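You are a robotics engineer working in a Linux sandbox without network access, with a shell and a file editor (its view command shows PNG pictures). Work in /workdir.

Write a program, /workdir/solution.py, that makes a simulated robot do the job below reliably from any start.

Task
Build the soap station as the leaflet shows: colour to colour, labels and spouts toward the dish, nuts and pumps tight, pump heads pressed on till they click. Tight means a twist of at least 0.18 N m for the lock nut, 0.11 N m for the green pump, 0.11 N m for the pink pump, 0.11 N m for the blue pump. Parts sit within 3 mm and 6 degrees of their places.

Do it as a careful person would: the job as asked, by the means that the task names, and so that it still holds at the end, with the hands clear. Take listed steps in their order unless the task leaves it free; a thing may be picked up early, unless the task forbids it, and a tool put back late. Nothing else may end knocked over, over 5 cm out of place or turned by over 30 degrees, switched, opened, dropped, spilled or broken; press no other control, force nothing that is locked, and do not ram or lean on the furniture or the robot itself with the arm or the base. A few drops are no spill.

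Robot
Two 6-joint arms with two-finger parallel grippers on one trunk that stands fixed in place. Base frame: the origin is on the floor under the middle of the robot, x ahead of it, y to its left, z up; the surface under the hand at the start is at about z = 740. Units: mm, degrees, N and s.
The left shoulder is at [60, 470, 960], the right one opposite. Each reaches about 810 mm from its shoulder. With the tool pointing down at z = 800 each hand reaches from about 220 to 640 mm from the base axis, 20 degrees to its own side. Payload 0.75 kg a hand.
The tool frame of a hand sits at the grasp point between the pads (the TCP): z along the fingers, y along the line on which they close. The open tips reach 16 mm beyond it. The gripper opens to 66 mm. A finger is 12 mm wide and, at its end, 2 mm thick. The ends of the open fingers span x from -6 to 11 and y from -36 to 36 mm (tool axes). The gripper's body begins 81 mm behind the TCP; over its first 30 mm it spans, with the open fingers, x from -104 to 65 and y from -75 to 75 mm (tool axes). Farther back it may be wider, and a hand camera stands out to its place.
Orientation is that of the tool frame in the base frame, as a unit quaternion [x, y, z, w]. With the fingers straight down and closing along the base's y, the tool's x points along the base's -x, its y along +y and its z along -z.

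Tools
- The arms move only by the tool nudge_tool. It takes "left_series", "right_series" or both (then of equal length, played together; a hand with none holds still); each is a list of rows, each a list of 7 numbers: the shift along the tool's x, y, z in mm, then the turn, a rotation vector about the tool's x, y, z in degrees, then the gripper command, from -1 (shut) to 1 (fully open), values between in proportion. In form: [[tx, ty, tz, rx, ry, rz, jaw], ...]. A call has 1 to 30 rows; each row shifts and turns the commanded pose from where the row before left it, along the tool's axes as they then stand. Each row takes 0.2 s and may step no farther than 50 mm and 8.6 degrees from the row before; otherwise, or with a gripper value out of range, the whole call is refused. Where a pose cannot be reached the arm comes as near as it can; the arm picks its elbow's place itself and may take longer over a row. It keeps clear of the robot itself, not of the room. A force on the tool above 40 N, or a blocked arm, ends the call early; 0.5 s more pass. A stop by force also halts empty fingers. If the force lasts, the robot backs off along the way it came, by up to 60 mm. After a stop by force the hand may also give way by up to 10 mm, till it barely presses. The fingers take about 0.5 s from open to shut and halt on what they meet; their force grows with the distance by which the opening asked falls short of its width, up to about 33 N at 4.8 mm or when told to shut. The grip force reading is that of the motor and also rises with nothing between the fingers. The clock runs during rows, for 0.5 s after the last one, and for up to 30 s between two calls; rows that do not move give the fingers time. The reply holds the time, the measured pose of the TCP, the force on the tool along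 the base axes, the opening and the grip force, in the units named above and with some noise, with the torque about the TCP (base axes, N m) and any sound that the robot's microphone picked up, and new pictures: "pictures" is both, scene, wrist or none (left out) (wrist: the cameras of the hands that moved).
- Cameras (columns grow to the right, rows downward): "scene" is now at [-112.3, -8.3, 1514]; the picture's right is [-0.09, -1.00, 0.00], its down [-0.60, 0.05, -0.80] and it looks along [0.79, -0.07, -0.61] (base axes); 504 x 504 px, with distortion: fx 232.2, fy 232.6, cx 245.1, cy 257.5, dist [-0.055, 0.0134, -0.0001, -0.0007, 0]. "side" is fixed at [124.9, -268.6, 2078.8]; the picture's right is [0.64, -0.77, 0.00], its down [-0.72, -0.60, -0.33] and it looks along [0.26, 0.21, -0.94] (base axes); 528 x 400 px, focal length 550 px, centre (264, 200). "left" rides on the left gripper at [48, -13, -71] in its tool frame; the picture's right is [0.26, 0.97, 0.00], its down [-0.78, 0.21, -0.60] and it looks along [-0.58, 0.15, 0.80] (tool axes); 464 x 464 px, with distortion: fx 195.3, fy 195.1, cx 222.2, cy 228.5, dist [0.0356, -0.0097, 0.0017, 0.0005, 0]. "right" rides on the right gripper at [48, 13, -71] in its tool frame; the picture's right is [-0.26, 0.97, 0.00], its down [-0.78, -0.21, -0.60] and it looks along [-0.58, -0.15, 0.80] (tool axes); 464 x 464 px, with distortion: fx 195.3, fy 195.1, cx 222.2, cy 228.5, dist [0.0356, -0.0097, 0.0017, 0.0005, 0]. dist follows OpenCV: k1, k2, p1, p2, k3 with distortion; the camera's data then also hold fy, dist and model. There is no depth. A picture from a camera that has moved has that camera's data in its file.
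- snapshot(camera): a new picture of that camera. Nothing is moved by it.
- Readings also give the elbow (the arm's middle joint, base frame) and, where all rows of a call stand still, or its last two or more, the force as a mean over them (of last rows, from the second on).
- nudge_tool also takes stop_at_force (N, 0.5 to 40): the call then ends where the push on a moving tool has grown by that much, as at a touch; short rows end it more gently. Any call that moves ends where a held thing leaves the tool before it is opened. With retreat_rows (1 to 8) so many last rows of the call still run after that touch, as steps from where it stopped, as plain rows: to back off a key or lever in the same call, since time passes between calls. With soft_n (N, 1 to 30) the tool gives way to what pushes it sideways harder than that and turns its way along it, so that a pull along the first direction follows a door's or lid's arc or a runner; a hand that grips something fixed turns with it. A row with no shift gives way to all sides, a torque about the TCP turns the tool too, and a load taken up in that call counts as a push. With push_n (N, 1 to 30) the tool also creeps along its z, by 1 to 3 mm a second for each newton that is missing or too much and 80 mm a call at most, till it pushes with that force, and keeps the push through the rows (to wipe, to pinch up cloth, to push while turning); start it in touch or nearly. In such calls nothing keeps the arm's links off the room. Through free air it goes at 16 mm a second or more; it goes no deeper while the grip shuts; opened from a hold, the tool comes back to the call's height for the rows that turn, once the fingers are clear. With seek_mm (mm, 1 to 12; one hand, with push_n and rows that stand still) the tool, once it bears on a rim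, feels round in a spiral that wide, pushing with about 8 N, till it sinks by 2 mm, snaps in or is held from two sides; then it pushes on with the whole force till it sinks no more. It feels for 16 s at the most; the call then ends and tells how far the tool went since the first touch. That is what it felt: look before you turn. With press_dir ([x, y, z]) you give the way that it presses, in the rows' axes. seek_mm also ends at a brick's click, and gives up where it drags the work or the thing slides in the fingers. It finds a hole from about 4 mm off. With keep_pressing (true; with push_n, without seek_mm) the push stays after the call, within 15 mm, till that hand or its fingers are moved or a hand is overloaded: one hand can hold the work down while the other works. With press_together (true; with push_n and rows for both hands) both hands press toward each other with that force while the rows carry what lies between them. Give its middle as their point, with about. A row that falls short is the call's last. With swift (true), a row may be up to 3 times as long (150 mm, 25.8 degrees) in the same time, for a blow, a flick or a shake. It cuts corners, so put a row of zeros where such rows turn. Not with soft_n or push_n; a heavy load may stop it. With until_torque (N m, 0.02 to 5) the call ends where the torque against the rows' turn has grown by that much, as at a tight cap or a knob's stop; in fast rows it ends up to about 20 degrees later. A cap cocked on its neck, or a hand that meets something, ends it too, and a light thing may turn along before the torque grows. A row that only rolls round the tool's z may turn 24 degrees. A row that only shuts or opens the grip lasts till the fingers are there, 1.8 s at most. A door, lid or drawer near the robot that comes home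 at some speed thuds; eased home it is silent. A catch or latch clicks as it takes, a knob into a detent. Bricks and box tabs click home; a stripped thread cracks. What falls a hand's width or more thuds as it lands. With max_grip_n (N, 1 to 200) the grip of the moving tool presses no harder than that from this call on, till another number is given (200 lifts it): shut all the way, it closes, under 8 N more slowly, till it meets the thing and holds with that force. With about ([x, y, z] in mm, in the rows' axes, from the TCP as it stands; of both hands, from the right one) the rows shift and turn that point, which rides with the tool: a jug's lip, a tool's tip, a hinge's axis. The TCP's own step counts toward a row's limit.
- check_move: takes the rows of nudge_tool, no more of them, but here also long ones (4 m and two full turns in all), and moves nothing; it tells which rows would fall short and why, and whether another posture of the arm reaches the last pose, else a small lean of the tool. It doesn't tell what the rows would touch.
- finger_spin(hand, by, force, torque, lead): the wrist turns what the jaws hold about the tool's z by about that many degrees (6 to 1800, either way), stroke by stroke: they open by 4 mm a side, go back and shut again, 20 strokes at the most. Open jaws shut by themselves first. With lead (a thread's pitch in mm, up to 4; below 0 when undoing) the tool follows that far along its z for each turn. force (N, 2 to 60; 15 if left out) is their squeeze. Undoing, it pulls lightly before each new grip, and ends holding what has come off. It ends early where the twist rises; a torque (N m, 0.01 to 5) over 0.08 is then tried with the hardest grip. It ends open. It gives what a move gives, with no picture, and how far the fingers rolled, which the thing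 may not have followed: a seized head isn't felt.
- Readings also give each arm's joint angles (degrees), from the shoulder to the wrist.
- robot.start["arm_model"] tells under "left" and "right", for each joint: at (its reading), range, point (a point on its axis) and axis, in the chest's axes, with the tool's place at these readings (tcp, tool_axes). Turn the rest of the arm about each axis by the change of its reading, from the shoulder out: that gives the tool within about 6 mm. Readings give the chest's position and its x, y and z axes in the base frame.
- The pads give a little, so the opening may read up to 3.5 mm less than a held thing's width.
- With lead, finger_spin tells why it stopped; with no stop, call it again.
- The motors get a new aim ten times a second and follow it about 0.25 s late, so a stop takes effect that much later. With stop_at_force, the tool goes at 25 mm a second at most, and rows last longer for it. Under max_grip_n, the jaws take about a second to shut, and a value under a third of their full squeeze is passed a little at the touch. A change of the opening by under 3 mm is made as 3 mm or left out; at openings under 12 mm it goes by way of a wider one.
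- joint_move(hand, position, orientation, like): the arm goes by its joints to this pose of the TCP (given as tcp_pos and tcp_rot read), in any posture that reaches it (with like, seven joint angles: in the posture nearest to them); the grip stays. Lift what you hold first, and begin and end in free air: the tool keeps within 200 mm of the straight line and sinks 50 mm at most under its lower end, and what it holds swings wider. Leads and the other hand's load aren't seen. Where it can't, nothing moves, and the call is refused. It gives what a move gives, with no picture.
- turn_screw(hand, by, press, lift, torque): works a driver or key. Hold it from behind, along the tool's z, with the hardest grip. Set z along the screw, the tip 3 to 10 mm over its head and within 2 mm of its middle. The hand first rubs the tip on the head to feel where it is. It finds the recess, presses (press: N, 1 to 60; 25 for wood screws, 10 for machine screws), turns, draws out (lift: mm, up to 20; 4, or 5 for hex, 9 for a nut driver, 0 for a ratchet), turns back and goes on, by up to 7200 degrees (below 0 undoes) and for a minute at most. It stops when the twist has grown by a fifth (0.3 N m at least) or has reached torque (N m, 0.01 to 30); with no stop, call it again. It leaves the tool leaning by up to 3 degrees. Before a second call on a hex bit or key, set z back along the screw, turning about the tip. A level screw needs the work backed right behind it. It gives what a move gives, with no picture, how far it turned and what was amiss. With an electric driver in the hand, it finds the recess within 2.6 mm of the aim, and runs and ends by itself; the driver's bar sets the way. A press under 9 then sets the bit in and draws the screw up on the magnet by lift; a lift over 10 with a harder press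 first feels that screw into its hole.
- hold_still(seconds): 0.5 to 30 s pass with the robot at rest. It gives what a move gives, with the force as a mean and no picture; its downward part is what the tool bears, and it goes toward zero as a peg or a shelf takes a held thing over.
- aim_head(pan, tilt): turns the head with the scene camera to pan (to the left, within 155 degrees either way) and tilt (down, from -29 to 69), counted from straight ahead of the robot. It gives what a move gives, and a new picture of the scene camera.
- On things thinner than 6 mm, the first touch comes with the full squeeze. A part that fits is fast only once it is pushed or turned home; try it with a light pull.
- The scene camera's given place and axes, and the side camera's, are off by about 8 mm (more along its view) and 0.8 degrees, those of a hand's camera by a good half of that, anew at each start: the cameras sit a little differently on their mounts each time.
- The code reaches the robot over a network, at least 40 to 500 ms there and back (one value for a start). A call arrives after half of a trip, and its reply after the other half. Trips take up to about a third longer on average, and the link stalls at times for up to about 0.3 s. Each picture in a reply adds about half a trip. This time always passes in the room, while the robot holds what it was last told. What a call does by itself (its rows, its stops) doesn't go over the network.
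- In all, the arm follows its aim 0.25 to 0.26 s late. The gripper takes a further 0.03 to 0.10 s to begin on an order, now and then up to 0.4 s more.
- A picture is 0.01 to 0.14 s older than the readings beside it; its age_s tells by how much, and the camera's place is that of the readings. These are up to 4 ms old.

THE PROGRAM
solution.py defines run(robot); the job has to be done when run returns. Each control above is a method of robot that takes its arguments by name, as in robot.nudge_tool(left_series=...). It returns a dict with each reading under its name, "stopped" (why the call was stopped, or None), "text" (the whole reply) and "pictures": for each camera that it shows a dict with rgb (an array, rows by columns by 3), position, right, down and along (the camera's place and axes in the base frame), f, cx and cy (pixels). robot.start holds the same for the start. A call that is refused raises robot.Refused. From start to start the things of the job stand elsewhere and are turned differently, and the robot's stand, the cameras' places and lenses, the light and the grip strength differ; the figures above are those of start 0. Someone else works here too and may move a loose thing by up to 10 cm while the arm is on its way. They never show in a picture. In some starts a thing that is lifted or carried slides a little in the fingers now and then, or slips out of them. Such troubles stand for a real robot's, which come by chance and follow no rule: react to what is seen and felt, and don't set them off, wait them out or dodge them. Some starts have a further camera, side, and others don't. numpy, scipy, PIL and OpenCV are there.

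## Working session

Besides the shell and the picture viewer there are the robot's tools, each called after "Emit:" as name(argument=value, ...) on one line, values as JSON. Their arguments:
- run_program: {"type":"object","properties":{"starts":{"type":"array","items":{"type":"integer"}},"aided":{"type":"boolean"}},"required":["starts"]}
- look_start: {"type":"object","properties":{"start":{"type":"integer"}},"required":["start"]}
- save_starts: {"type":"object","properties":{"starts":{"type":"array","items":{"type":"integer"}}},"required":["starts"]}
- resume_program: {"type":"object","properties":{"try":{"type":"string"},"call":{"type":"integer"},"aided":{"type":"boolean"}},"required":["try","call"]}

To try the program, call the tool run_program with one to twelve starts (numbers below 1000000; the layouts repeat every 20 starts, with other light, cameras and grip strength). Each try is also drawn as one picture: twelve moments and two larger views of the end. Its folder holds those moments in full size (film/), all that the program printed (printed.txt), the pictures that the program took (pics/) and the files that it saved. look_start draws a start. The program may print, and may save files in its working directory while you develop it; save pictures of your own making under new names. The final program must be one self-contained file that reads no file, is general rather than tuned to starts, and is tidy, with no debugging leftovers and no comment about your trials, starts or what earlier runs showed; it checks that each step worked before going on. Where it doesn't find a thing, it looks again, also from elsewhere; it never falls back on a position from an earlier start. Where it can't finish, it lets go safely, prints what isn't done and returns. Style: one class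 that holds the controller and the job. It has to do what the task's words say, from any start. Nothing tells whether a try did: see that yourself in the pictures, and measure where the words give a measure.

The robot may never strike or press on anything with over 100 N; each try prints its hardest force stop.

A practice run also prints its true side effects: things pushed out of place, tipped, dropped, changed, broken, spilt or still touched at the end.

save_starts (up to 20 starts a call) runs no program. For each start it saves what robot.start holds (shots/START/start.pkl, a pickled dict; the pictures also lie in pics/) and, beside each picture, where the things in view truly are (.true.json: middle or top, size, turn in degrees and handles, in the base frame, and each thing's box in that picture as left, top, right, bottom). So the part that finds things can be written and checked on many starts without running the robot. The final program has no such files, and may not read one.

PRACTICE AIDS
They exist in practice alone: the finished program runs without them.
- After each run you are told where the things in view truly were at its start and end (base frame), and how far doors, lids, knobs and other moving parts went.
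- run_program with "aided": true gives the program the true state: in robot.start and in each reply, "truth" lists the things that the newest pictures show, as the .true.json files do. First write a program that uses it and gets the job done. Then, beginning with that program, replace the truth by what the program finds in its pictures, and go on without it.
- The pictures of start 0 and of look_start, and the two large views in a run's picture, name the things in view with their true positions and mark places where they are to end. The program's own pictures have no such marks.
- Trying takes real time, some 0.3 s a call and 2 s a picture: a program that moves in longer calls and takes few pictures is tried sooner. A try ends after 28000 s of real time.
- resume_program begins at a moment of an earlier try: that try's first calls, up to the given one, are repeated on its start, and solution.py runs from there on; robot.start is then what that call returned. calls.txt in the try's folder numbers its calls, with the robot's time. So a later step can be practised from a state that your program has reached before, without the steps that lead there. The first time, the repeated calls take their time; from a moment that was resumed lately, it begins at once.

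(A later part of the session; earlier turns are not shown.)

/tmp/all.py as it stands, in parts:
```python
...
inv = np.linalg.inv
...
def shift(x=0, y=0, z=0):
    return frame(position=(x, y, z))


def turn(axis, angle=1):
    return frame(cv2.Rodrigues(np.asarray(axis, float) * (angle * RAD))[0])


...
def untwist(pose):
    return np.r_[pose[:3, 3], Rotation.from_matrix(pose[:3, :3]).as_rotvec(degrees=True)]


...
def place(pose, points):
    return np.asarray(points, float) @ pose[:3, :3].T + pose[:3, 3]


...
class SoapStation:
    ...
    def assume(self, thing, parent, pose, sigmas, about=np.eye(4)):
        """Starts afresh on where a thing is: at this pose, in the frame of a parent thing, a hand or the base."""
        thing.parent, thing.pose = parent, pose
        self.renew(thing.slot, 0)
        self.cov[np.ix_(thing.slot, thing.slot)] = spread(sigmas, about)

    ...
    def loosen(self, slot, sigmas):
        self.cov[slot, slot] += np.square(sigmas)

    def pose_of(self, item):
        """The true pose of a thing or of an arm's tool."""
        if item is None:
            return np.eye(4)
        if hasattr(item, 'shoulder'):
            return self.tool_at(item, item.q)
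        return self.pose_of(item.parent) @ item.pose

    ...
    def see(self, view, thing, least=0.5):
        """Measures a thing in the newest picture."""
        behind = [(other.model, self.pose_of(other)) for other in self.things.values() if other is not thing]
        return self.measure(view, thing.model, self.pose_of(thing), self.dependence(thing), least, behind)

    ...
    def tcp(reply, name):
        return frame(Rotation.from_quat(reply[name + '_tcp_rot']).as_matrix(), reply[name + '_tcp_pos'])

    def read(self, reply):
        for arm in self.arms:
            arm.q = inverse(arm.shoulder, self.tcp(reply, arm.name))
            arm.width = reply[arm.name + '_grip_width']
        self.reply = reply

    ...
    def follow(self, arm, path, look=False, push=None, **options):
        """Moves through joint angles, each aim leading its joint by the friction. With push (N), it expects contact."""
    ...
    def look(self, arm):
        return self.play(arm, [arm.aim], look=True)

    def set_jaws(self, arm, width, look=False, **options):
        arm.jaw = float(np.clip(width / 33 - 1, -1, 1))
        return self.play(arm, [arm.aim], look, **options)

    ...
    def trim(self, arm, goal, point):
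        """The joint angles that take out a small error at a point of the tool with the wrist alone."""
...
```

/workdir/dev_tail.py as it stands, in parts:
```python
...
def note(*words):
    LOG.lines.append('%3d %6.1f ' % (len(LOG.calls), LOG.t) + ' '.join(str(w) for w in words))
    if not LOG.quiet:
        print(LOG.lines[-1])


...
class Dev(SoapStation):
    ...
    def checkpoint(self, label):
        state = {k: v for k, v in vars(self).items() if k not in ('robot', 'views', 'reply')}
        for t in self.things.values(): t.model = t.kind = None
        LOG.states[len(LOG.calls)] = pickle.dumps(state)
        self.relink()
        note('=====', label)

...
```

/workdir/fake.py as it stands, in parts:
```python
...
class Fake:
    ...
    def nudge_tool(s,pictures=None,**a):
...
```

```bash
cd /workdir; cat src/e_core.py
```

```text
class Trouble(Exception):
    """A step did not work."""


class SoapStation:
    """Keeps an estimate of the arms' errors and of where the things are, moves the arms, and does the job."""

    # ------------------------------------------------------------ the estimate

    def __init__(self, robot):
        self.robot, self.things, self.views = robot, {}, []
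        self.cov = np.zeros((0, 0))
        self.jitter = self.reserve(np.zeros(6))
        self.arms = [self.make_arm(name, side) for name, side in (('left', 1), ('right', -1))]
        self.read(robot.start)
        for arm in self.arms:
            arm.aim = arm.q - sag(arm.q)

    def reserve(self, sigmas):
        """Makes room in the covariance for further unknowns, and tells their indices."""
        first = len(self.cov)
        self.cov = np.pad(self.cov, (0, len(sigmas)))
        self.cov[first:, first:] = np.diag(np.square(sigmas))
        return np.arange(first, len(self.cov))

    def make_arm(self, name, side):
        start = self.robot.start
        shoulder = np.array([60.0, 470.0 * side, 0]) + start['chest position']
        sigmas = np.array(ARM_ERRORS)
        if side > 0:
            sigmas[[12, 13, 17]] = 0  # the left shoulder fixes the frame in which things are told
        return Record(name=name, side=side, shoulder=shoulder, base=shift(*shoulder), offset=np.zeros(6),
                      mount=inv(self.tcp(start, name)) @ make_view(start['pictures'][name]).pose,
                      slot=self.reserve(sigmas), lead=np.zeros(6), jaw=1.0, held=None)

    def add_thing(self, name, model, pose, sigmas):
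        if name not in self.things:
            kind = next((KINDS[word] for word in name.split() if word in KINDS), None)
            self.things[name] = Record(name=name, model=model, kind=kind, slot=self.reserve(np.zeros(6)), faces=np.zeros(4))
        self.assume(self.things[name], None, pose, sigmas)
        return self.things[name]

    def assume(self, thing, parent, pose, sigmas, about=np.eye(4)):
        """Starts afresh on where a thing is: at this pose, in the frame of a parent thing, a hand or the base."""
        thing.parent, thing.pose = parent, pose
        self.renew(thing.slot, 0)
        self.cov[np.ix_(thing.slot, thing.slot)] = spread(sigmas, about)

    def renew(self, slot, sigmas):
        self.cov[slot, :] = self.cov[:, slot] = 0
        self.cov[slot, slot] = np.square(sigmas)

    def loosen(self, slot, sigmas):
        self.cov[slot, slot] += np.square(sigmas)

    def pose_of(self, item):
        """The true pose of a thing or of an arm's tool."""
        if item is None:
            return np.eye(4)
        if hasattr(item, 'shoulder'):
            return self.tool_at(item, item.q)
        return self.pose_of(item.parent) @ item.pose

    @staticmethod
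    def tool_at(arm, q):
        return arm.base @ forward(ORIGIN, q + arm.offset)

    @staticmethod
    def joints_for(arm, tool):
        return inverse(ORIGIN, inv(arm.base) @ tool) - arm.offset

    def dependence(self, item):
        """The small motions of a thing or tool, in the base frame, that a unit of each unknown makes."""
        if item is None:
            return np.zeros((6, len(self.cov)))
        if hasattr(item, 'shoulder'):
            h = self.dependence(None)
            h[:, item.slot[:6]] = adjoint(item.base) @ jacobian(ORIGIN, item.q + item.offset)
            h[:, item.slot[12:]] = adjoint(item.base)
            h[:, self.jitter] = adjoint(self.pose_of(item))
        else:
            h = self.dependence(item.parent)
            h[:, item.slot] = adjoint(self.pose_of(item))
        return h

    def measure(self, view, model, pose, dependence, least, behind=()):
        """Fits a model, expected at pose, to a hand's picture, and if that is convincing corrects the estimate."""
        arm = view.arm
        camera = self.pose_of(arm) @ arm.mount
        h = dependence - self.dependence(arm)
        h[:, arm.slot[6:12]] -= adjoint(camera)
        h = adjoint(inv(pose)) @ h
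        expected, cov = inv(camera) @ pose, h @ self.cov @ h.T + spread((0.15,) * 6)
        fit = fit_pose(view, model, expected, cov, [(other, inv(camera) @ at) for other, at in behind])
        fit.good = fit.share >= least and fit.count >= 14 and fit.off < 6
        if fit.good:
            away = untwist(inv(expected) @ fit.pose)
            gain = self.cov @ h.T @ inv(np.eye(6) + fit.info @ (cov + spread((0.02 * norm(away),) * 6)))
            self.correct(gain @ (fit.info @ away + fit.pull))
            self.cov -= gain @ fit.info @ h @ self.cov
            self.cov = (self.cov + self.cov.T) / 2
        return fit

    def correct(self, change):
        for arm in self.arms:
            arm.offset = arm.offset + change[arm.slot[:6]]
            arm.mount = arm.mount @ twist(change[arm.slot[6:12]])
            arm.base = arm.base @ twist(change[arm.slot[12:]])
        for thing in self.things.values():
            thing.pose = thing.pose @ twist(change[thing.slot])

    def see(self, view, thing, least=0.5):
        """Measures a thing in the newest picture."""
        behind = [(other.model, self.pose_of(other)) for other in self.things.values() if other is not thing]
        return self.measure(view, thing.model, self.pose_of(thing), self.dependence(thing), least, behind)

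    def see_fingers(self, view):
        """Measures where the camera sits on the hand, from the outline of the empty fingers."""
        arm, bare = view.arm, Record(**{**vars(view), 'covered': 0 * view.covered})
        parts = fingers_at(arm.width)
        edges = [np.c_[place(pose, model.edges[:, :3]), model.edges[:, 3:]] for model, pose in parts]
        both = shape(edges, [box((0, 1), (0, 1), (100, 101))])
        fit = self.measure(bare, both, self.pose_of(arm), self.dependence(arm), 0.6)
        self.cover(view)
        return fit

    def cover(self, view):
        """Marks the part of a hand's picture that its fingers hide."""
        height, width = view.covered.shape
        uv = np.stack(np.meshgrid(np.arange(1.5, width, 4), np.arange(1.5, height, 4)), -1)
        ends, mask = 150 * rays(view, uv), False
        for model, pose in fingers_at(view.arm.width):
            camera = inv(pose) @ view.arm.mount
            mask = mask | hidden(model.planes, place(camera, ends), camera[:3, 3], 1.5)
        view.covered = cv2.resize(mask.reshape(uv.shape[:2]).astype(np.float32), (width, height))

    # ------------------------------------------------------------ moving

    @staticmethod
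    def tcp(reply, name):
        return frame(Rotation.from_quat(reply[name + '_tcp_rot']).as_matrix(), reply[name + '_tcp_pos'])

    def read(self, reply):
        for arm in self.arms:
            arm.q = inverse(arm.shoulder, self.tcp(reply, arm.name))
            arm.width = reply[arm.name + '_grip_width']
        self.reply = reply

    def play(self, arm, aims, look=False, **options):
        """Sends the arm's aim through these joint angles, one a row, and returns a picture if asked to look."""
        rows, at = [], forward(ORIGIN, arm.aim)
        for aim in [*aims, aims[-1]]:
            goal = forward(ORIGIN, aim)
            step = untwist(inv(at) @ goal)
            count = int(max(norm(step[:3]) / 49, norm(step[3:]) / 8.5)) + 1
            for left in range(count, 0, -1):
                step = untwist(inv(at) @ goal) / left
                rows.append([*map(float, step), arm.jaw])
                at = at @ twist(step)
        arm.aim = aims[-1]
        for first in range(0, len(rows), 30):
            pictures = {'pictures': 'wrist'} if look and first + 30 >= len(rows) else {}
            self.read(self.robot.nudge_tool(**{arm.name + '_series': rows[first:first + 30]}, **pictures, **options))
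            if self.reply['stopped']:
                arm.aim, arm.lead = arm.q, np.zeros(6)
                if not options:
                    raise Trouble(f'the {arm.name} arm was stopped: {self.reply["stopped"]}')
        if not look:
            return None
        view = make_view(self.reply['pictures'][arm.name])
        view.arm, view.q = arm, arm.q
        self.cover(view)
        self.renew(self.jitter, (0.2, 0.2, 0.2, 0.08, 0.08, 0.08))
        self.loosen(arm.slot[:6], 0.015)
        return view

    def follow(self, arm, path, look=False, push=None, **options):
        """Moves through joint angles, each aim leading its joint by the friction. With push (N), it expects contact."""
        aims, aim, last, moved = [], arm.aim, arm.q, np.zeros(6, bool)
        for q in path:
            moving = np.abs(q - last) > 0.04
            last = np.where(moving, q, last)
            arm.lead = np.where(moving, np.sign(q - (path[len(aims) - 1] if aims else arm.q)), arm.lead)
            moved |= moving
            aim = np.where(moved, last - sag(q) + arm.lead * friction(q), aim)
            aims.append(aim)
        if push is not None:
            strain = self.strain(arm, path[-1], push)
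            aims += [aim + strain * share for share in eased(norm(push) / 3)]
        view = self.play(arm, aims, look, **options)
        if push is None:
            rest, band = arm.q - sag(arm.q), friction(arm.q)
            arm.aim = np.where(moved, 0.3 * arm.aim + 0.7 * (rest + arm.lead * band), np.clip(arm.aim, rest - band, rest + band))
        return view

    def strain(self, arm, q, force):
        """The lead of the aims that makes the tool push with this force."""
        motion = adjoint(inv(shift(*self.tool_at(arm, q)[:3, 3])) @ arm.base) @ jacobian(ORIGIN, q + arm.offset)
        return motion[:3].T @ force / STIFFNESS

    def line(self, arm, start, goal, pace=25.0):
        """The joint angles along a straight way, at pace mm a row."""
        step = untwist(inv(start) @ goal)
        shares = eased(max(norm(step[:3]) / pace, norm(step[3:]) / min(7, pace / 2)))
        return [self.joints_for(arm, start @ twist(step * share)) for share in shares]

    def swing(self, arm, start, goal, pace):
        """The joint angles along an even way between two postures."""
        tools = [forward(ORIGIN, start + (goal - start) * share) for share in np.linspace(0, 1, 7)]
        steps = np.array([untwist(inv(a) @ b) for a, b in zip(tools, tools[1:])])
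        rows = 6 * max(norm(steps[:, :3], axis=1).max() / pace, norm(steps[:, 3:], axis=1).max() / 8)
        return [start + (goal - start) * share for share in eased(rows)]

    def slide(self, arm, goal, pace=25.0, **options):
        return self.follow(arm, self.line(arm, self.pose_of(arm), goal, pace), **options)

    def look(self, arm):
        return self.play(arm, [arm.aim], look=True)

    def set_jaws(self, arm, width, look=False, **options):
        arm.jaw = float(np.clip(width / 33 - 1, -1, 1))
        return self.play(arm, [arm.aim], look, **options)

    # ------------------------------------------------------------ keeping clear

    def obstacles(self, *but):
        return np.vstack([place(self.pose_of(thing), thing.model.skin) for thing in self.things.values()
                          if all(thing is not other for other in but)] + [np.zeros((0, 3))])

    def clearance(self, arm, q, points, width, load=None, limit=20.0):
        """The least distance, up to limit, of hand, forearm and load (model, pose in the hand) from points and table."""
        frames = [arm.base @ link for link in links(ORIGIN, q + arm.offset)]
        bodies = [(model, frames[6] @ pose) for model, pose in fingers_at(width) + [(PALM, np.eye(4))] + ([load] if load else [])]
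        lowest = min(place(pose, model.corners)[:, 2].min() for model, pose in bodies)
        return gap_to(points, bodies + [(FOREARM_BODY, frames[3])], min(limit, lowest - TABLE))

    def raised(self, arm, q, level):
        """A posture with the tool as at q but no lower than level, drawn toward the shoulder as far as need be."""
        tool = self.tool_at(arm, q)
        tool[2, 3] = max(tool[2, 3], level)
        inward = unit((arm.shoulder - tool[:3, 3]) * (1, 1, 0))
        for pull in range(0, 200, 10):
            above = self.joints_for(arm, shift(*inward * pull) @ tool)
            if above[2] > min(q[2], 32) - 0.1:
                break
        above[5] = q[5] + wrap(above[5] - q[5])
        return np.clip(above, np.minimum(q, JOINT_LOW), np.maximum(q, JOINT_HIGH))

    def travel(self, arm, goal, look=False, margin=14.0):
        """Goes to a tool pose in free air, by the lowest way that keeps clear of everything."""
        end = self.joints_for(arm, goal)
        load = (arm.held.model, arm.held.pose) if arm.held else None
        points, width = self.obstacles(arm.held), arm.width if arm.held else max(arm.width, 33 * (arm.jaw + 1))
        ends = [(self.tool_at(arm, q)[:3, 3], self.clearance(arm, q, points, width, load)) for q in (arm.q, end)]

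        def spare(q):
            at = self.tool_at(arm, q)[:3, 3]
            needed = min(margin, *(gap - 1.5 + 0.15 * norm(at - point) for point, gap in ends))
            return self.clearance(arm, q, points, width, load, margin) - needed

        best = None
        for level in (0, 800, 830, 860, 890, 920, 950, 980, 1010, 1050):
            stops = [arm.q, self.raised(arm, arm.q, level), self.raised(arm, end, level), end]
            legs = [(a, b) for a, b in zip(stops, stops[1:]) if np.abs(a - b).max() > 0.05] or [(arm.q, end)]
            least = min(spare(q) for a, b in legs for q in self.swing(arm, a, b, 14))
            if best is None or least > best[0]:
                best = least, legs
            if least >= 0:
                break
        if best[0] < -margin / 2:
            raise Trouble(f'the {arm.name} arm has no clear way')
        path = [q for a, b in best[1] for q in self.swing(arm, a, b, 30 if arm.held else 44)]
        return self.follow(arm, path, look)

    def park(self, arm):
        self.travel(arm, pointing(arm.shoulder + (250, 40 * arm.side, 70), 0))

    def viewpoint(self, arm, target, distance, yaw, tilt, lean=0.0):
        """The tool pose from which the hand's camera shows a point in the free part of its picture."""
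        tool = pointing(ORIGIN, yaw, tilt, lean)
        return shift(*target - place(tool, arm.mount[:3, 3] + distance * unit((-0.33, 0.08 * arm.side, 0.94)))) @ tool
```

```bash
cd /workdir; cat src/f_handle.py; cat dev_tail.py; cat x5.py; cat x6.py
```

```text
    # ------------------------------------------------------------ choosing a grip

    def awkwardness(self, arm, tools, lift):
        """For an array of tool poses: how hard it is to be there and lift mm higher, with the jaws level."""
        cost = np.maximum(*(effort(self.joints_for(arm, shift(z=z) @ tools)) for z in (0, lift)))
        return np.where((np.abs(tools[..., 2, 1]) < 0.25) & (tools[..., 2, 2] < -0.6), cost, np.inf)

    def crowding(self, arm, tool, width, points):
        """How near the hand comes to other things on its way down to a tool pose."""
        gap = min(self.clearance(arm, self.joints_for(arm, shift(z=z) @ tool), points, width + 8, limit=6) for z in (0, 15, 40))
        return np.inf if gap < 0 else 3 * (1 - gap / 6) ** 2

    def plan(self, thing, start, goals, arms, choice=None):
        """The best arm, grip and goal for taking a thing from the start pose to one of the goals."""
        kind, points, known = thing.kind, self.obstacles(thing), {}
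        choice = choice or kind.grips
        poses, own = np.array([grip.pose for grip in choice]), np.array([grip.cost for grip in choice])
        costs = np.array([own + self.awkwardness(arm, start @ poses, kind.lift)
                          + self.awkwardness(arm, np.array(goals)[:, None] @ poses, kind.entry + 20) for arm in arms])
        best = Record(cost=np.inf)
        for index in np.argsort(costs, None):
            a, s, g = np.unravel_index(index, costs.shape)
            cost = costs[a, s, g]
            if cost >= best.cost:
                break
            for tool in (start @ poses[g], goals[s] @ poses[g]):
                key = a, (tool.round(2) + 0.0).tobytes()
                if key not in known and cost < best.cost:
                    known[key] = self.crowding(arms[a], tool, choice[g].width, points)
                cost += known.get(key, 0)
            if cost < best.cost:
                best = Record(cost=cost, arm=arms[a], grip=choice[g], goal=goals[s])
        return best

    # ------------------------------------------------------------ taking and putting

    def miss(self, arm, goal):
        """How far the fingertips, or the foot of what they hold, lie to the side of where they would at goal."""
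        points = np.array([(0, -20, TIP), (0, 20, TIP)])
        if arm.held:
            corners = arm.held.model.corners
            points = place(arm.held.pose, corners[corners[:, 2] < corners[:, 2].min() + 1])
        return norm((place(self.pose_of(arm), points) - place(goal, points))[:, :2], axis=1).max()

    def trim(self, arm, goal, point):
        """The joint angles that take out a small error at a point of the tool with the wrist alone."""
        tool = self.pose_of(arm)
        there = shift(*-place(tool, point))
        motion = adjoint(there @ arm.base) @ jacobian(ORIGIN, arm.q + arm.offset)
        error = untwist(there @ goal @ inv(there @ tool))
        rows = np.diag([1, 1, 0, 0.3, 0.3, 1])
        return arm.q + np.r_[0, 0, 0, np.linalg.lstsq(rows @ motion[:, 3:], rows @ error, rcond=None)[0]]

    def steer(self, arm, goal, watch, point=TIP * Z, tolerance=0.6, tries=4):
        """Brings the tool to goal(), which follows the estimate, looking at the watched things after each move."""
        for _ in range(tries):
            error = untwist(inv(self.pose_of(arm) @ shift(*point)) @ goal() @ shift(*point))
            if norm(error[:3]) > 2.5 or norm(error[3:]) > 1.5:
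                self.slide(arm, goal(), 15)
            view = self.follow(arm, [self.trim(arm, goal(), point)], look=True)
            fits = [self.see(view, thing) for thing in watch]
            if self.miss(arm, goal()) < tolerance:
                break
        return fits

    def lower(self, arm, depth, pace=6.0, push=None):
        """Goes straight down, and tells how far it fell short."""
        goal = shift(z=-depth) @ self.pose_of(arm)
        self.slide(arm, goal, pace, push=None if push is None else -push * Z)
        return self.pose_of(arm)[2, 3] - goal[2, 3]

    def take(self, arm, thing, grip):
        """Grips a thing where it is."""
        def above(height):
            return shift(z=height) @ self.pose_of(thing) @ grip.pose

        def height():
            return self.pose_of(arm)[2, 3] - above(0)[2, 3]

        top = place(self.pose_of(thing), thing.model.corners)[:, 2].max()
        clear = np.clip(top - place(above(0), TIP * Z)[2] + 8, 20, 50)
        arm.jaw = float(min((grip.width + 20) / 33 - 1, 1))
        view = self.travel(arm, above(clear + 25), look=True)
        if not self.see(view, thing).good:
            raise Trouble(f'the {thing.name} is not where it was')
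        self.steer(arm, lambda: above(clear), [thing], tolerance=1.5)
        points = self.obstacles(thing)
        spare = self.clearance(arm, self.joints_for(arm, above(0)), points, grip.width, limit=14)
        self.set_jaws(arm, grip.width + np.clip(1.3 * spare, 7, 18))
        self.steer(arm, lambda: above(0), [thing], tolerance=1.0, tries=2)
        if abs(height()) > 1:
            self.lower(arm, height())
        self.set_jaws(arm, 0)
        note('gripped', thing.name, arm.width, 'of', grip.width, untwist(inv(self.pose_of(arm)) @ above(0)))
        if not -4.5 < arm.width - grip.width < 2:
            raise Trouble(f'the {thing.name} is not in the fingers')
        slip = untwist(inv(self.pose_of(arm)) @ above(0)) * (1, 0, 1, 0, 1, 0)
        self.assume(thing, arm, twist(slip) @ inv(grip.pose), (0.5, 0.3, 0.4, 0.6, 0.8, 1.2), grip.pose)
        self.loosen(arm.slot[:6], 0.05)
        arm.held = thing

    def release(self, arm, parent, sigmas=(1, 1, 1, 1, 1, 2)):
        """Opens the fingers and draws the hand up, clear of the thing."""
        thing = arm.held
        self.assume(thing, parent, inv(self.pose_of(parent)) @ self.pose_of(thing), sigmas)
        arm.held = None
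        self.set_jaws(arm, arm.width + 12)
        return self.slide(arm, shift(z=40) @ self.pose_of(arm), 12, look=True)

    def sink(self, arm, goal, point, depth):
        """One step down that may meet something, the wrist first taking out the sideways error."""
        trimmed = self.trim(arm, goal, point)
        below = self.tool_at(arm, trimmed)
        below[2, 3] = self.pose_of(arm)[2, 3] - depth
        self.follow(arm, [trimmed, *self.line(arm, self.tool_at(arm, trimmed), below, 3)], push=ORIGIN)

    def insert(self, arm, above, watch, entry):
        """Brings the held thing into an opening; above(height) is the tool's pose with it that high over its seat."""
        thing, rng = arm.held, np.random.default_rng(len(self.views))
        foot = place(thing.pose, thing.model.corners[:, 2].min() * Z)

        def height():
            return place(self.pose_of(arm), foot)[2] - place(above(0), foot)[2]

        for attempt in range(8):
            aside = shift(*heading(137 * attempt) * 0.25 * attempt)
            self.steer(arm, lambda: aside @ above(entry + 4), [*watch, thing], foot, tries=3)
            note('hover', untwist(inv(above(0) @ thing.pose) @ self.pose_of(thing)))
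            stalls = 0
            while stalls < 3 and height() > max(entry - 9, 1.2):
                before = height()
                self.sink(arm, aside @ above(before), foot, 3.5)
                stalls += before - height() < 1.2
                note('sunk', untwist(inv(above(0) @ thing.pose) @ self.pose_of(thing)))
            if stalls < 3:
                return height()
            self.lower(arm, height() - entry - 8)
        raise Trouble(f'the {thing.name} does not go in')


# ======================================================================== development harness
import pickle, time, traceback, base64, zlib
np.set_printoptions(precision=2, suppress=True, linewidth=200)
NAMES = {'soap station stand': 'stand', 'drip dish': 'dish', 'drip grid': 'grid', 'lock bar': 'bar', 'pump bottle tray': 'left tray',
         'soap stand tray': 'right tray', 'soap station leaflet': 'leaflet', 'lock nut': 'nut'}
for _c in COLOURS:
    NAMES.update({_c + ' pump bottle': _c + ' bottle', _c + ' pump': _c + ' pump', _c + ' pump head': _c + ' head'})
LOG = Record(calls=[], fits=[], lines=[], shots=0, t=0.0, states={}, truth={}, quiet=True)


def note(*words):
    LOG.lines.append('%3d %6.1f ' % (len(LOG.calls), LOG.t) + ' '.join(str(w) for w in words))
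    if not LOG.quiet:
        print(LOG.lines[-1])


class Logged:
    def __init__(self, robot):
        self.robot, self.Refused, self.start = robot, robot.Refused, robot.start
        LOG.start = {k: v for k, v in robot.start.items()}

    def __getattr__(self, name):
        def call(**args):
            try:
                r = getattr(self.robot, name)(**args)
            except self.Refused as e:
                LOG.calls.append((name, args, str(e))); note('REFUSED', name, e); raise
            light = {k: v for k, v in r.items() if k != 'pictures'}
            light['pictures'] = {c: {**{k: v for k, v in p.items() if k != 'rgb'}, 'sum': int(np.asarray(p['rgb']).sum())} for c, p in r.get('pictures', {}).items()}
            LOG.calls.append((name, args, light)); LOG.t = r.get('time_s', LOG.t)
            if r.get('stopped'): note('STOPPED', name, r['stopped'])
            known = ('time_s', 'left_', 'right_', 'head pan', 'chest', 'head pan', 'left joints', 'right joints', 'truth', 'text', 'pictures', 'stopped')
            extra = {k: v for k, v in r.items() if not k.startswith(known)}
            if extra: note(name, extra)
            return r
        return call


def true_pose(t):
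    name = NAMES[t['name']]
    pose = upright(*t['centre'][:2], t['foot_top_z'][0], t['yaw'])
    if name.endswith('pump'): pose = pose @ shift(z=70)
    if name.endswith('head'): pose = pose @ shift(y=21.5)
    if name.endswith('tray'): pose = pose @ turn(Z, 90)
    return pose


WALL = shape([np.zeros((0, 21))], [box((0, 4), (-400, 500), (0, 270))])


class Dev(SoapStation):
    def measure(self, view, model, pose, dependence, least, behind=()):
        cam = self.pose_of(view.arm) @ view.arm.mount
        name = next((n for n, t in self.things.items() if t.model is model and np.allclose(self.pose_of(t), pose)), 'fingers')
        fit = super().measure(view, model, pose, dependence, least, behind)
        d = untwist(inv(inv(cam) @ pose) @ fit.pose)
        LOG.fits.append(dict(call=len(LOG.calls), name=name, arm=view.arm.name, expected=inv(cam) @ pose, pose=fit.pose, good=fit.good, cov=fit.cov,
                             width=view.arm.width, mount=view.arm.mount, cam=self.pose_of(view.arm) @ view.arm.mount, q=view.arm.q, share=fit.share,
                             world={n: self.pose_of(t) for n, t in self.things.items()}))
        if fit.count or fit.share: note('   fit', name, 'ok ' if fit.good else 'BAD', 'share %.2f n %d off %.1f' % (fit.share, fit.count, fit.off), d.round(1))
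        return fit

    def follow(self, arm, path, look=False, push=None, **options):
        q0, aim0 = arm.q, arm.aim
        view = super().follow(arm, path, look, push, **options)
        if getattr(LOG, 'moves', False): note('      want', path[-1] - q0, 'err', arm.q - path[-1], 'tcp', (self.tool_at(arm, arm.q) - self.tool_at(arm, path[-1]))[:3, 3].round(1))
        return view

    def checkpoint(self, label):
        state = {k: v for k, v in vars(self).items() if k not in ('robot', 'views', 'reply')}
        for t in self.things.values(): t.model = t.kind = None
        LOG.states[len(LOG.calls)] = pickle.dumps(state)
        self.relink()
        note('=====', label)

    def restore(self, blob):
        vars(self).update(pickle.loads(blob))
        self.relink()

    def relink(self):
        for n, t in self.things.items(): t.model, t.kind = model_of(n), next((KINDS[w] for w in n.split() if w in KINDS), None)

    def obstacles(self, *but):
        wall = place(shift(self.things['left tray'].pose[0, 3] + 225, 0, TABLE), WALL.skin)
        return np.vstack([super().obstacles(*but), wall])

    def calibrate(s, n=6):
        rng = np.random.default_rng(0); T = s.things
        for a in s.arms:
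            s.follow(a, s.swing(a, a.q, s.joints_for(a, pointing(a.shoulder + (250, 40 * a.side, 70), 0)), 44))
        for a in s.arms:
            target = T['stand'].pose[:3, 3] + (0, 0, 20); pts = s.obstacles(); Q = []
            for k in range(400):
                yaw = bearing(target - a.shoulder) + rng.uniform(-160, 160)
                q = s.joints_for(a, s.viewpoint(a, target, rng.uniform(250, 340), yaw, rng.uniform(-10, 35), rng.uniform(-18, 18)))
                if effort(q) < 2 and s.clearance(a, q, pts, 66, None, 40) >= 40: Q.append(q)
                if len(Q) == n: break
            Q.sort(key=lambda q: q[5] * (1 if a.q[5] < 0 else -1))
            for q in Q:
                v = s.travel(a, s.tool_at(a, q), look=True); s.see_fingers(v); s.see(v, T['stand'], .6)
            s.park(a)

    def from_truth(self):
        truth = {}
        for t in self.robot.start['truth']: truth[NAMES[t['name']] + (' %d' % (1 + ('nut 1' in truth)) if t['name'] == 'lock nut' else '')] = true_pose(t)
        if 'right tray' not in truth: truth['right tray'] = truth['dish'] @ shift(50, -75, -4)
        for n, pose in truth.items():
            if n != 'leaflet': self.add_thing(n, model_of(n), pose, (1.5, 1.5, .3, .1, .1, 1.5) if n == 'stand' else (3, 3, .4, .2, .2, 3))


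def run(robot):
    t0 = time.process_time()
    if STATE:
        job = Dev.__new__(Dev); job.robot, job.views = Logged(robot), []; LOG.calls += [('', {}, '')] * BASE
        job.restore(zlib.decompress(base64.b64decode(STATE))); job.read(robot.start)
    else:
        job = Dev(Logged(robot))
    try:
        experiment(job)
    except Exception:
        note(traceback.format_exc()[-500:]); print(traceback.format_exc()[-150:])
    note('cpu %.0f' % (time.process_time() - t0))
    if LOG.quiet:
        pickle.dump(vars(LOG), open('log.pkl', 'wb')); open('trace.txt', 'w').write('\n'.join(LOG.lines) + '\n')
    return job
def experiment(s):
    T=s.things
    if not STATE: s.from_truth(); s.calibrate(); s.checkpoint('calibrated')
    T=s.things; st=T['stand']
    def rel(t,seat): return untwist(inv(s.pose_of(st)@seat)@s.pose_of(t))
    def carry(name,seat,hosts=(),vertical=False):
        t=T[name]; per=t.model.period if 'bottle' not in name else 360
        goals=[s.pose_of(st)@seat@turn(Z,a) for a in range(0,360,per or 15)]
        p=s.plan(t,s.pose_of(t),goals,s.arms,[g for g in t.kind.grips if g.tilt==0] if vertical else None); a=p.arm; note('plan',name,p.cost,a.name,p.grip.tilt)
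        for o in s.arms:
            if o is not a and norm(s.pose_of(o)[:2,3]-o.shoulder[:2])>300: s.park(o)
        seat=inv(s.pose_of(st))@p.goal
        s.take(a,t,p.grip)
        def above(h):
            e=np.mean([place(x.pose,x.model.corners[:,2].max()*Z)-x.seat[:3,3] for x in hosts] or [ORIGIN],0)*(1,1,0)
            return shift(z=h)@s.pose_of(st)@shift(*e)@seat@inv(t.pose)
        v=s.slide(a,shift(z=t.kind.lift)@s.pose_of(a),12,look=True); s.see(v,t)
        v=s.travel(a,above(t.kind.entry+22),look=True)
        for o in (st,*hosts,t): s.see(v,o)
        t.seat=seat
        return a,t,above
    def move(name,seat,hosts=()):
        a,t,above=carry(name,seat,hosts)
        h=s.insert(a,above,[st,*hosts],t.kind.entry)
        r=s.lower(a,h,5,2); note('short',r,rel(t,t.seat))
        v=s.release(a,st); s.see(v,st); s.see(v,t); note('left',rel(t,t.seat))
        s.checkpoint(name)
    def done(n): return T[n].parent is st
    if not done('dish'): move('dish',shift(0,-34,12))
    if not done('grid'): move('grid',shift(0,-34,14.4),[T['dish']])
    for c in COLOURS:
        if not done(c+' bottle'): move(c+' bottle',shift(POCKETS[c],ROW,12))
    if not done('bar'): move('bar',shift(0,ROW,97),[T[c+' bottle'] for c in COLOURS])
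    a,t,above=carry('nut 2',shift(-106,ROW,105),vertical=True)
    s.steer(a,lambda:above(18),[st,t],place(t.pose,ORIGIN)); s.checkpoint('nut above')
    for k in range(6):
        s.sink(a,above(rel(t,t.seat)[2]),place(t.pose,ORIGIN),3.5); note('sunk',rel(t,t.seat))
    v=s.look(a); s.see(v,st); s.see(v,t); note('on',rel(t,t.seat)); s.checkpoint('nut on')
def experiment(s):
    T=s.things; st=T['stand']; a=s.arms[1]; t=a.held
    def rel(): return untwist(inv(s.pose_of(st)@t.seat)@s.pose_of(t))
    def above(h): return shift(z=h)@s.pose_of(st)@t.seat@inv(t.pose)
    def txt(): return ' | '.join(l for l in s.reply['text'].split('\n') if not l.startswith(('left','chest','head pan','right_joint','right_elbow','right joints','right_tcp','time_s')))
    foot=place(t.pose,ORIGIN)
    note('start',rel())
    s.play(a,[a.aim],push_n=6,seek_mm=4); note('seek',rel(),txt())
    v=s.look(a); s.see(v,st); s.see(v,t); note('seen',rel()); s.checkpoint('sought')
    for k in range(3):
        s.read(s.robot.finger_spin(hand='right',by=360,force=15,torque=0.25,lead=1.5)); note('spin',rel(),txt())
        a.jaw=a.width/33-1; a.aim=a.q-sag(a.q)
        if a.held: s.assume(t,st,inv(s.pose_of(st))@s.pose_of(t),(1,1,3,2,2,2)); a.held=None
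        s.loosen(t.slot,(0,0,2,0,0,0))
        v=s.look(a); s.see(v,st); s.see(v,t); note('seen',rel(),'tool',untwist(inv(s.pose_of(st)@t.seat)@s.pose_of(a))[:3],a.q)
```

```bash
cd /workdir; ls; ls runs 2>/dev/null | tail -3; cat tr.sh build.py; ./tr.sh 017_start14 189 900; cat dev.py
```

```text
a1.py
a2.py
a3.py
a4.py
a5.py
build.py
cal.pkl
dev.py
dev_tail.py
fake.py
fits.pkl
kin.py
m1.py
pics
runs
shots
solution.py
src
start0
t1.py
t10.py
t11.py
t12.py
t13.py
t14.py
t2.py
t3.py
t4.py
t5.py
t6.py
t7.py
t8.py
t9.py
tools.py
tr.sh
v
x1.py
x2.py
x3.py
x4.py
x5.py
x6.py
015_start14
016_start14
017_start14
#!/bin/bash
# tr.sh RUN [from-call] : trace without good fits
awk -v n=${2:-0} '$1+0>=n || $1!~/^[0-9]+$/' /workdir/runs/$1/trace.txt | grep -v "fit .* ok" | cut -c1-${3:-150} | sed 's/  */ /g'
"""build.py final | build.py EXP.py [RUN CALL]"""
import sys,glob,pickle,zlib,base64
src='\n\n'.join(open(f).read() if not open(f).read().startswith('    ') else '\0'+open(f).read() for f in sorted(glob.glob('/workdir/src/[a-z]_*.py'))).replace('\n\n\0','\n')
if sys.argv[1]!='final':
    state=''
    if len(sys.argv)>2:
        state=base64.b64encode(zlib.compress(pickle.load(open(f'runs/{sys.argv[2]}/log.pkl','rb'))['states'][int(sys.argv[3])])).decode()
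    src+=open('/workdir/dev_tail.py').read()+'\n\nSTATE = %r\nBASE = %d\n\n'%(state,int(sys.argv[3]) if state else 0)+open(sys.argv[1]).read()
compile(src,'solution.py','exec'); open('/workdir/solution.py','w').write(src); print(len(src.split('\n')),'lines')
189 0.0 start [ 0.76 -2.17 14.96 -0.59 -0.58 0.08]
190 356.1 STOPPED nudge_tool stopped in row 2 (right hand): it sank and bears again, or is held from two sides; the commanded pose is now the measured one
190 356.1 nudge_tool {'the right tool went since the first touch': [-0.6, -0.4, -6.8]}
190 356.1 seek [ 0.86 -1.39 8.17 -0.59 -0.92 -0.05] right_force: [-0.3, -1.8, 1.1] | right_mean force: [0.56, 0.43, 8.36] | right_ft_torque: [0.06, -0.13, -0.02] | right_grip_width: 23.7 | right_grip_force: 30.0 | the right tool went since the first touch: [-0.6, -0.4, -6.8] | stopped in row 2 (right hand): it sank and bears again, or is held from two sides; the commanded pose is now the measured one
191 357.1 fit nut 2 BAD share 0.42 n 19 off 0.3 [-0. -0. 0.1 0. 0. 0. ]
191 357.1 seen [ 1.06 -1.23 8.2 -0.59 -1.03 -0.05]
191 357.1 ===== sought
192 426.6 STOPPED finger_spin the arm has no room for the strokes
192 426.6 finger_spin {'fingers rolled': 289.0, 'strokes': 5}
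192 426.6 spin [ 1.7 -1.78 -1.96 2.74 0.19 -173.25] right_force: [-2.9, -4.6, 2.6] | right_mean force: [-2.68, -3.87, 3.65] | right_ft_torque: [0.08, -0.1, 0.13] | right_grip_width: 23.0 | right_grip_force: 30.2 | fingers rolled: 289.0 | strokes: 5 | stopped: the arm has no room for the strokes
193 428.0 seen [ 1.29 -2.07 11.27 1.22 5.01 -173.14] tool [ 1.73 -2.78 16.91] [ 61.4 52.48 54.21 0.16 71.67 175.17]
194 494.0 finger_spin {'fingers rolled': 3.0, 'strokes': 3}
194 494.0 spin [ 1.29 -2.07 11.27 1.22 5.01 -173.14] right_force: [-2.4, -3.7, 0.0] | right_mean force: [-2.09, -3.21, 0.61] | right_ft_torque: [0.1, -0.02, 0.04] | right_grip_width: 65.9 | right_grip_force: 0.0 | fingers rolled: 3.0 | strokes: 3
195 495.0 seen [ 2.1 -1.61 10.91 1.42 5.56 -174.29] tool [ 1.38 -3.07 23.92] [ 61.09 52.21 53.31 1.04 73.04 165.75]
196 568.6 finger_spin {'fingers rolled': 3.0, 'strokes': 3}
196 568.6 spin [ 2.1 -1.61 10.91 1.42 5.56 -174.29] right_force: [-5.1, -2.2, 4.2] | right_mean force: [-3.55, -2.24, 4.54] | right_ft_torque: [0.12, -0.09, -0.08] | right_grip_width: 65.3 | right_grip_force: 0.0 | fingers rolled: 3.0 | strokes: 3
197 569.6 seen [ 1.86 -1.5 10.37 1.29 6.3 -174.23] tool [ 9.21 -2.79 18.67] [ 61.19 54.09 50.96 2.75 74.31 175.12]
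197 569.6 cpu 1
import glob
open('/tmp/all.py','w').write('\n'.join(open(_f).read() for _f in sorted(glob.glob('/workdir/src/[a-z]_*.py')))); exec(compile(open('/tmp/all.py').read(),'/tmp/all.py','exec'))
import pickle, json, time
from tools import load, truth, save, sheet, zoom, pic
np.set_printoptions(precision=2,suppress=True,linewidth=200)
SH={'left':np.array([60,470,960.]),'right':np.array([60,-470,960.])}
def tcp(r,h): return frame(Rotation.from_quat(r[h+'_tcp_rot']).as_matrix(),r[h+'_tcp_pos'])
def draw(view,items,k=3,crop=True,behind=(),size=None):
    S=[project_edges(view,m,p,behind) for m,p in items]; S=[s for s in S if s is not None]
    im=cv2.resize(view.rgb.clip(0,255).astype('uint8'),None,fx=k,fy=k,interpolation=cv2.INTER_CUBIC)
    for s in S:
        o,pl=find_edges(view,s,2)
        for (u,v),a,b in zip(s.uv,o,pl):
            cv2.circle(im,(int((u+.5)*k),int((v+.5)*k)),1,(0,255,255) if b>.2 and abs(a)<1 else (255,0,0),-1)
    if crop and S:
        uv=np.vstack([s.uv for s in S]); c=(uv.min(0)+uv.max(0))/2; r=(uv.max(0)-uv.min(0)).max()/2+12
        im=cv2.getRectSubPix(im,(int(2*r*k),int(2*r*k)),tuple(float(x) for x in (c*k).round()))
    if size: im=cv2.resize(im,(size,size),interpolation=cv2.INTER_AREA if im.shape[0]>size else cv2.INTER_CUBIC)
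    return im
def darkmask(view):
    m=(blurred(view,1).max(2)<62).astype('uint8'); m=cv2.morphologyEx(m,cv2.MORPH_OPEN,np.ones((7,7)))
    view.covered=cv2.dilate(m,np.ones((9,9))).astype('float32')
from scipy.optimize import least_squares
from scipy.spatial import cKDTree
import inspect
def refine_dims(fn,names,obs,rounds=3,fixed={},bias=True):
    """obs: list of [view,pose,cov,behind]; poses are refitted (prior: the given pose), dims updated"""
    g={k:p.default for k,p in inspect.signature(fn).parameters.items()}; g.update(fixed)
    for it in range(rounds):
        M=fn(**g); Ms=[fn(**{**g,k:g[k]+.002}) for k in names]
        n=len(names)+1; H=np.eye(n)*.05; b=np.zeros(n); rms=[]
        if not bias: H[-1,-1]=1e9
        for v,T,cov,beh in obs:
            f=fit_pose(v,M,T,cov,beh,search=False); s=project_edges(v,M,f.pose,beh)
            if s is None: continue
            o,pl=find_edges(v,s,2.5); w=2*s.weight*pl/(1+(o/.9)**2)**2
            A=np.einsum('ni,nij->nj',s.normal,s.motion); B=[]
            for m in Ms:
                P=visible_edges(m,inv(f.pose)[:3,3])[0]; d,i=cKDTree(P).query(s.points)
                B.append(np.where(d<.02,np.einsum('nj,nj->n',A[:,:3],P[i]-s.points)/.002,0))
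            B=np.array(B+[(s.cue[:,3]==0)*np.sign(s.cue[:,:3].sum(1).round(3))]).T
            Pi=inv(cov+1e-8*np.eye(6)); away=untwist(inv(T)@f.pose)
            Haa=inv((A.T*w)@A+Pi); Hab=(A.T*w)@B
            H+=(B.T*w)@B-Hab.T@Haa@Hab; b+=B.T@(w*o)-Hab.T@Haa@(A.T@(w*o)-Pi@away); rms.append(np.sqrt((w*o*o).sum()/w.sum()))
        d=np.linalg.solve(H,b); sd=np.sqrt(np.diag(inv(H)))
        for k,x in zip(names,d): g[k]+=x
        print(' '.join('%s=%.2f(%.2f)'%(k,g[k],e) for k,e in zip(names,sd)),'bias %.2f'%d[-1],'rms %.2f'%np.mean(rms))
    return g
def getlog(run):
    L=Record(**pickle.load(open(f'/workdir/runs/{run}/log.pkl','rb'))); L.run=run; return L
def picture(L,call,cam):
    p=dict(L.calls[call-1][2]['pictures'][cam]); k=sum(1 for c in L.calls[call:] if isinstance(c[2],dict) and cam in c[2]['pictures']); f=sorted(glob.glob(f'/workdir/runs/{L.run}/pics/*_{cam}.png'))[-1-k]
    p['rgb']=cv2.imread(f)[...,::-1]; assert p['rgb'].sum()==p['sum'],f
    return p
def fitview(L,f):
    v=make_view(picture(L,f['call'],f['arm'])); v.arm=Record(width=f['width'],mount=f['mount']); SoapStation.cover(None,v); v.pose=f['cam']; return v
def others(f,name):
    return [(model_of(n),inv(f['cam'])@p) for n,p in f['world'].items() if n!=name]
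def show(run,calls,name='a',cols=3,k=1.4,only=None):
    L=getlog(run); ims=[]
    for c in calls:
        F=[f for f in L.fits if f['call']==c]
        if not F:
            cam=list(L.calls[c-1][2]['pictures'])[0]; ims.append(cv2.resize(picture(L,c,cam)['rgb'].copy(),(int(464*k),)*2)); continue
        v=fitview(L,F[-1]); im=cv2.resize(v.rgb.clip(0,255).astype('uint8'),None,fx=k,fy=k,interpolation=cv2.INTER_CUBIC)
        for f in {f['name']:f for f in F}.values():
            if f['name']=='fingers' or only is not None and f['name'] not in only: continue
            s=project_edges(v,model_of(f['name']),f['pose'],others(f,f['name']))
            if s is None: continue
            o,pl=find_edges(v,s,2)
            for (u,w),a,b in zip(s.uv,o,pl): cv2.circle(im,(int((u+.5)*k),int((w+.5)*k)),1 if k>1.3 else 0,((0,255,255) if f['good'] else (255,255,0)) if b>.2 and abs(a)<1 else (255,0,0),-1)
        cv2.drawContours(im,cv2.findContours(cv2.resize((v.covered>.5).astype('uint8'),im.shape[:2]),0,1)[0],-1,(160,120,0),1)
        ims.append(im)
    sheet(name,ims,cols,1,True,calls)

exec(compile(open('/workdir/dev_tail.py').read(),'dev_tail.py','exec'))
def offline(run,cls=None):
    L=getlog(run); job=(cls or Dev)(Record(start=L.start)); return L,job
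def views_of(L,job,first=0,last=9999):
    for i,(n,a,r) in enumerate(L.calls):
        if not isinstance(r,dict) or not first<=i+1<=last or 'time_s' not in r: continue
        job.read(r)
        for arm in job.arms:
            if arm.name in r['pictures']:
                v=make_view(picture(L,i+1,arm.name)); v.arm=arm; v.q=arm.q; v.call=i+1; v.width=arm.width; job.cover(v)
                job.renew(job.jitter,(.2,.2,.2,.08,.08,.08)); job.loosen(arm.slot[:6],.015); yield v
```

```bash
cd /workdir; cat > x7.py <<'E'
def experiment(s):
    T=s.things; st=T['stand']; a=s.arms[1]; t=a.held
    def rel(): return untwist(inv(s.pose_of(st)@t.seat)@s.pose_of(t))
    def tool(): return untwist(inv(s.pose_of(st)@t.seat)@s.pose_of(a)@turn(X,180))[:3]
    def tq(): return 'tq %.3f lag %.2f F'%(np.array(s.reply['right_ft_torque'])@s.tcp(s.reply,'right')[:3,2],a.aim[5]-a.q[5]),s.reply['right_force'],'w',a.width,s.reply['right_grip_force']
    def tr():
        for x in s.reply.get('truth',[]):
            if x['name']=='lock nut' and x['foot_top_z'][0]>800 or 'stand' in x['name'] and 'tray' not in x['name']: note('   truth',x['name'],x['centre'],x['foot_top_z'],x['yaw'])
    def roll(to,step=24,**o):
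        d=to-a.aim[5]; n=int(abs(d)/step)+1
        s.read(s.robot.nudge_tool(right_series=[[0,0,0,0,0,float(d/n),a.jaw]]*n,**o))
        a.aim=a.aim.copy(); a.aim[5]=a.q[5] if s.reply['stopped'] else to
        note('roll',a.q,tool(),*tq())
        return s.reply['stopped']
    s.look(a); tr()
    s.set_jaws(a,0,max_grip_n=12); note('grip',*tq())
    for k in range(8):
        stop=roll(150,until_torque=0.1)
        if a.held: s.assume(t,st,inv(s.pose_of(st))@s.pose_of(t),(1,1,2,1,1,2)); t.pose=t.seat@shift(z=7.5); a.held=None
        if stop: break
        s.set_jaws(a,36); roll(-150)
        s.loosen(t.slot,(0,0,1,0,0,0)); v=s.look(a); s.see(v,st); s.see(v,t,.3); tr(); note('seen',rel(),tool())
        goal=s.pose_of(a).copy(); goal[:3,3]=place(s.pose_of(st)@t.seat,Z*(rel()[2]+19))
        s.follow(a,[s.trim(a,goal,10*Z)]); note('trimmed',tool())
        s.set_jaws(a,0); note('grip',*tq()); s.checkpoint('stroke')
    s.look(a); tr(); s.checkpoint('end')
E
python build.py x7.py 017_start14 191
```

```text
1192 lines
```

Emit:
resume_program(try="017_start14", call=191, aided=true)

```text
start 14: the program ran to its end; ended at 460 s after 51 calls; force stops 0; side effects: ss nut1 is still touched; picture: runs/018_start14/film.png
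truly, at the start (base frame, mm): soap station stand middle [427.0, -15.0, 800.0], turned 13.0 degrees; drip dish middle [376.0, -200.0, 752.0], turned 0.0 degrees; drip grid middle [376.0, -275.0, 754.0], turned 0.0 degrees; lock bar middle [426.0, -347.0, 760.0], turned 0.0 degrees; green pump bottle middle [462.0, 201.0, 800.0], turned -90.0 degrees; pink pump bottle middle [462.0, 349.0, 800.0], turned -90.0 degrees; blue pump bottle middle [462.0, 275.0, 800.0], turned -90.0 degrees; lock nut middle [517.0, -211.0, 753.0], turned 86.0 degrees; lock nut middle [495.0, -259.0, 753.0], turned 79.0 degrees; green pump middle [390.0, 275.0, 802.0], turned -90.0 degrees; green pump head middle [317.0, 200.0, 753.0], turned -25.0 degrees; pink pump middle [390.0, 201.0, 802.0], turned -90.0 degrees; pink pump head middle [317.0, 274.0, 753.0], turned -25.0 degrees; blue pump middle [390.0, 349.0, 802.0], turned -90.0 degrees; blue pump head middle [317.0, 348.0, 753.0], turned -25.0 degrees; pump bottle tray middle [426.0, 275.0, 779.0], turned -90.0 degrees
truly, at the end (base frame, mm): soap station stand middle [426.0, -17.0, 800.0], turned 13.0 degrees; drip dish middle [433.0, -50.0, 760.0], turned 13.0 degrees; drip grid middle [434.0, -49.0, 766.0], turned -167.0 degrees; lock bar middle [419.0, 17.0, 841.0], turned -167.0 degrees; green pump bottle middle [363.0, 4.0, 808.0], turned 14.0 degrees; pink pump bottle middle [418.0, 17.0, 808.0], turned 13.0 degrees; blue pump bottle middle [473.0, 31.0, 808.0], turned 14.0 degrees; lock nut middle [517.0, -211.0, 753.0], turned 86.0 degrees; lock nut middle [315.0, -7.0, 855.0], turned 52.0 degrees; green pump middle [390.0, 275.0, 802.0], turned -90.0 degrees; green pump head middle [317.0, 200.0, 753.0], turned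 -25.0 degrees; pink pump middle [390.0, 201.0, 802.0], turned -90.0 degrees; pink pump head middle [317.0, 274.0, 753.0], turned -25.0 degrees; blue pump middle [390.0, 349.0, 802.0], turned -90.0 degrees; blue pump head middle [317.0, 348.0, 753.0], turned -25.0 degrees; pump bottle tray middle [426.0, 275.0, 779.0], turned -90.0 degrees
```

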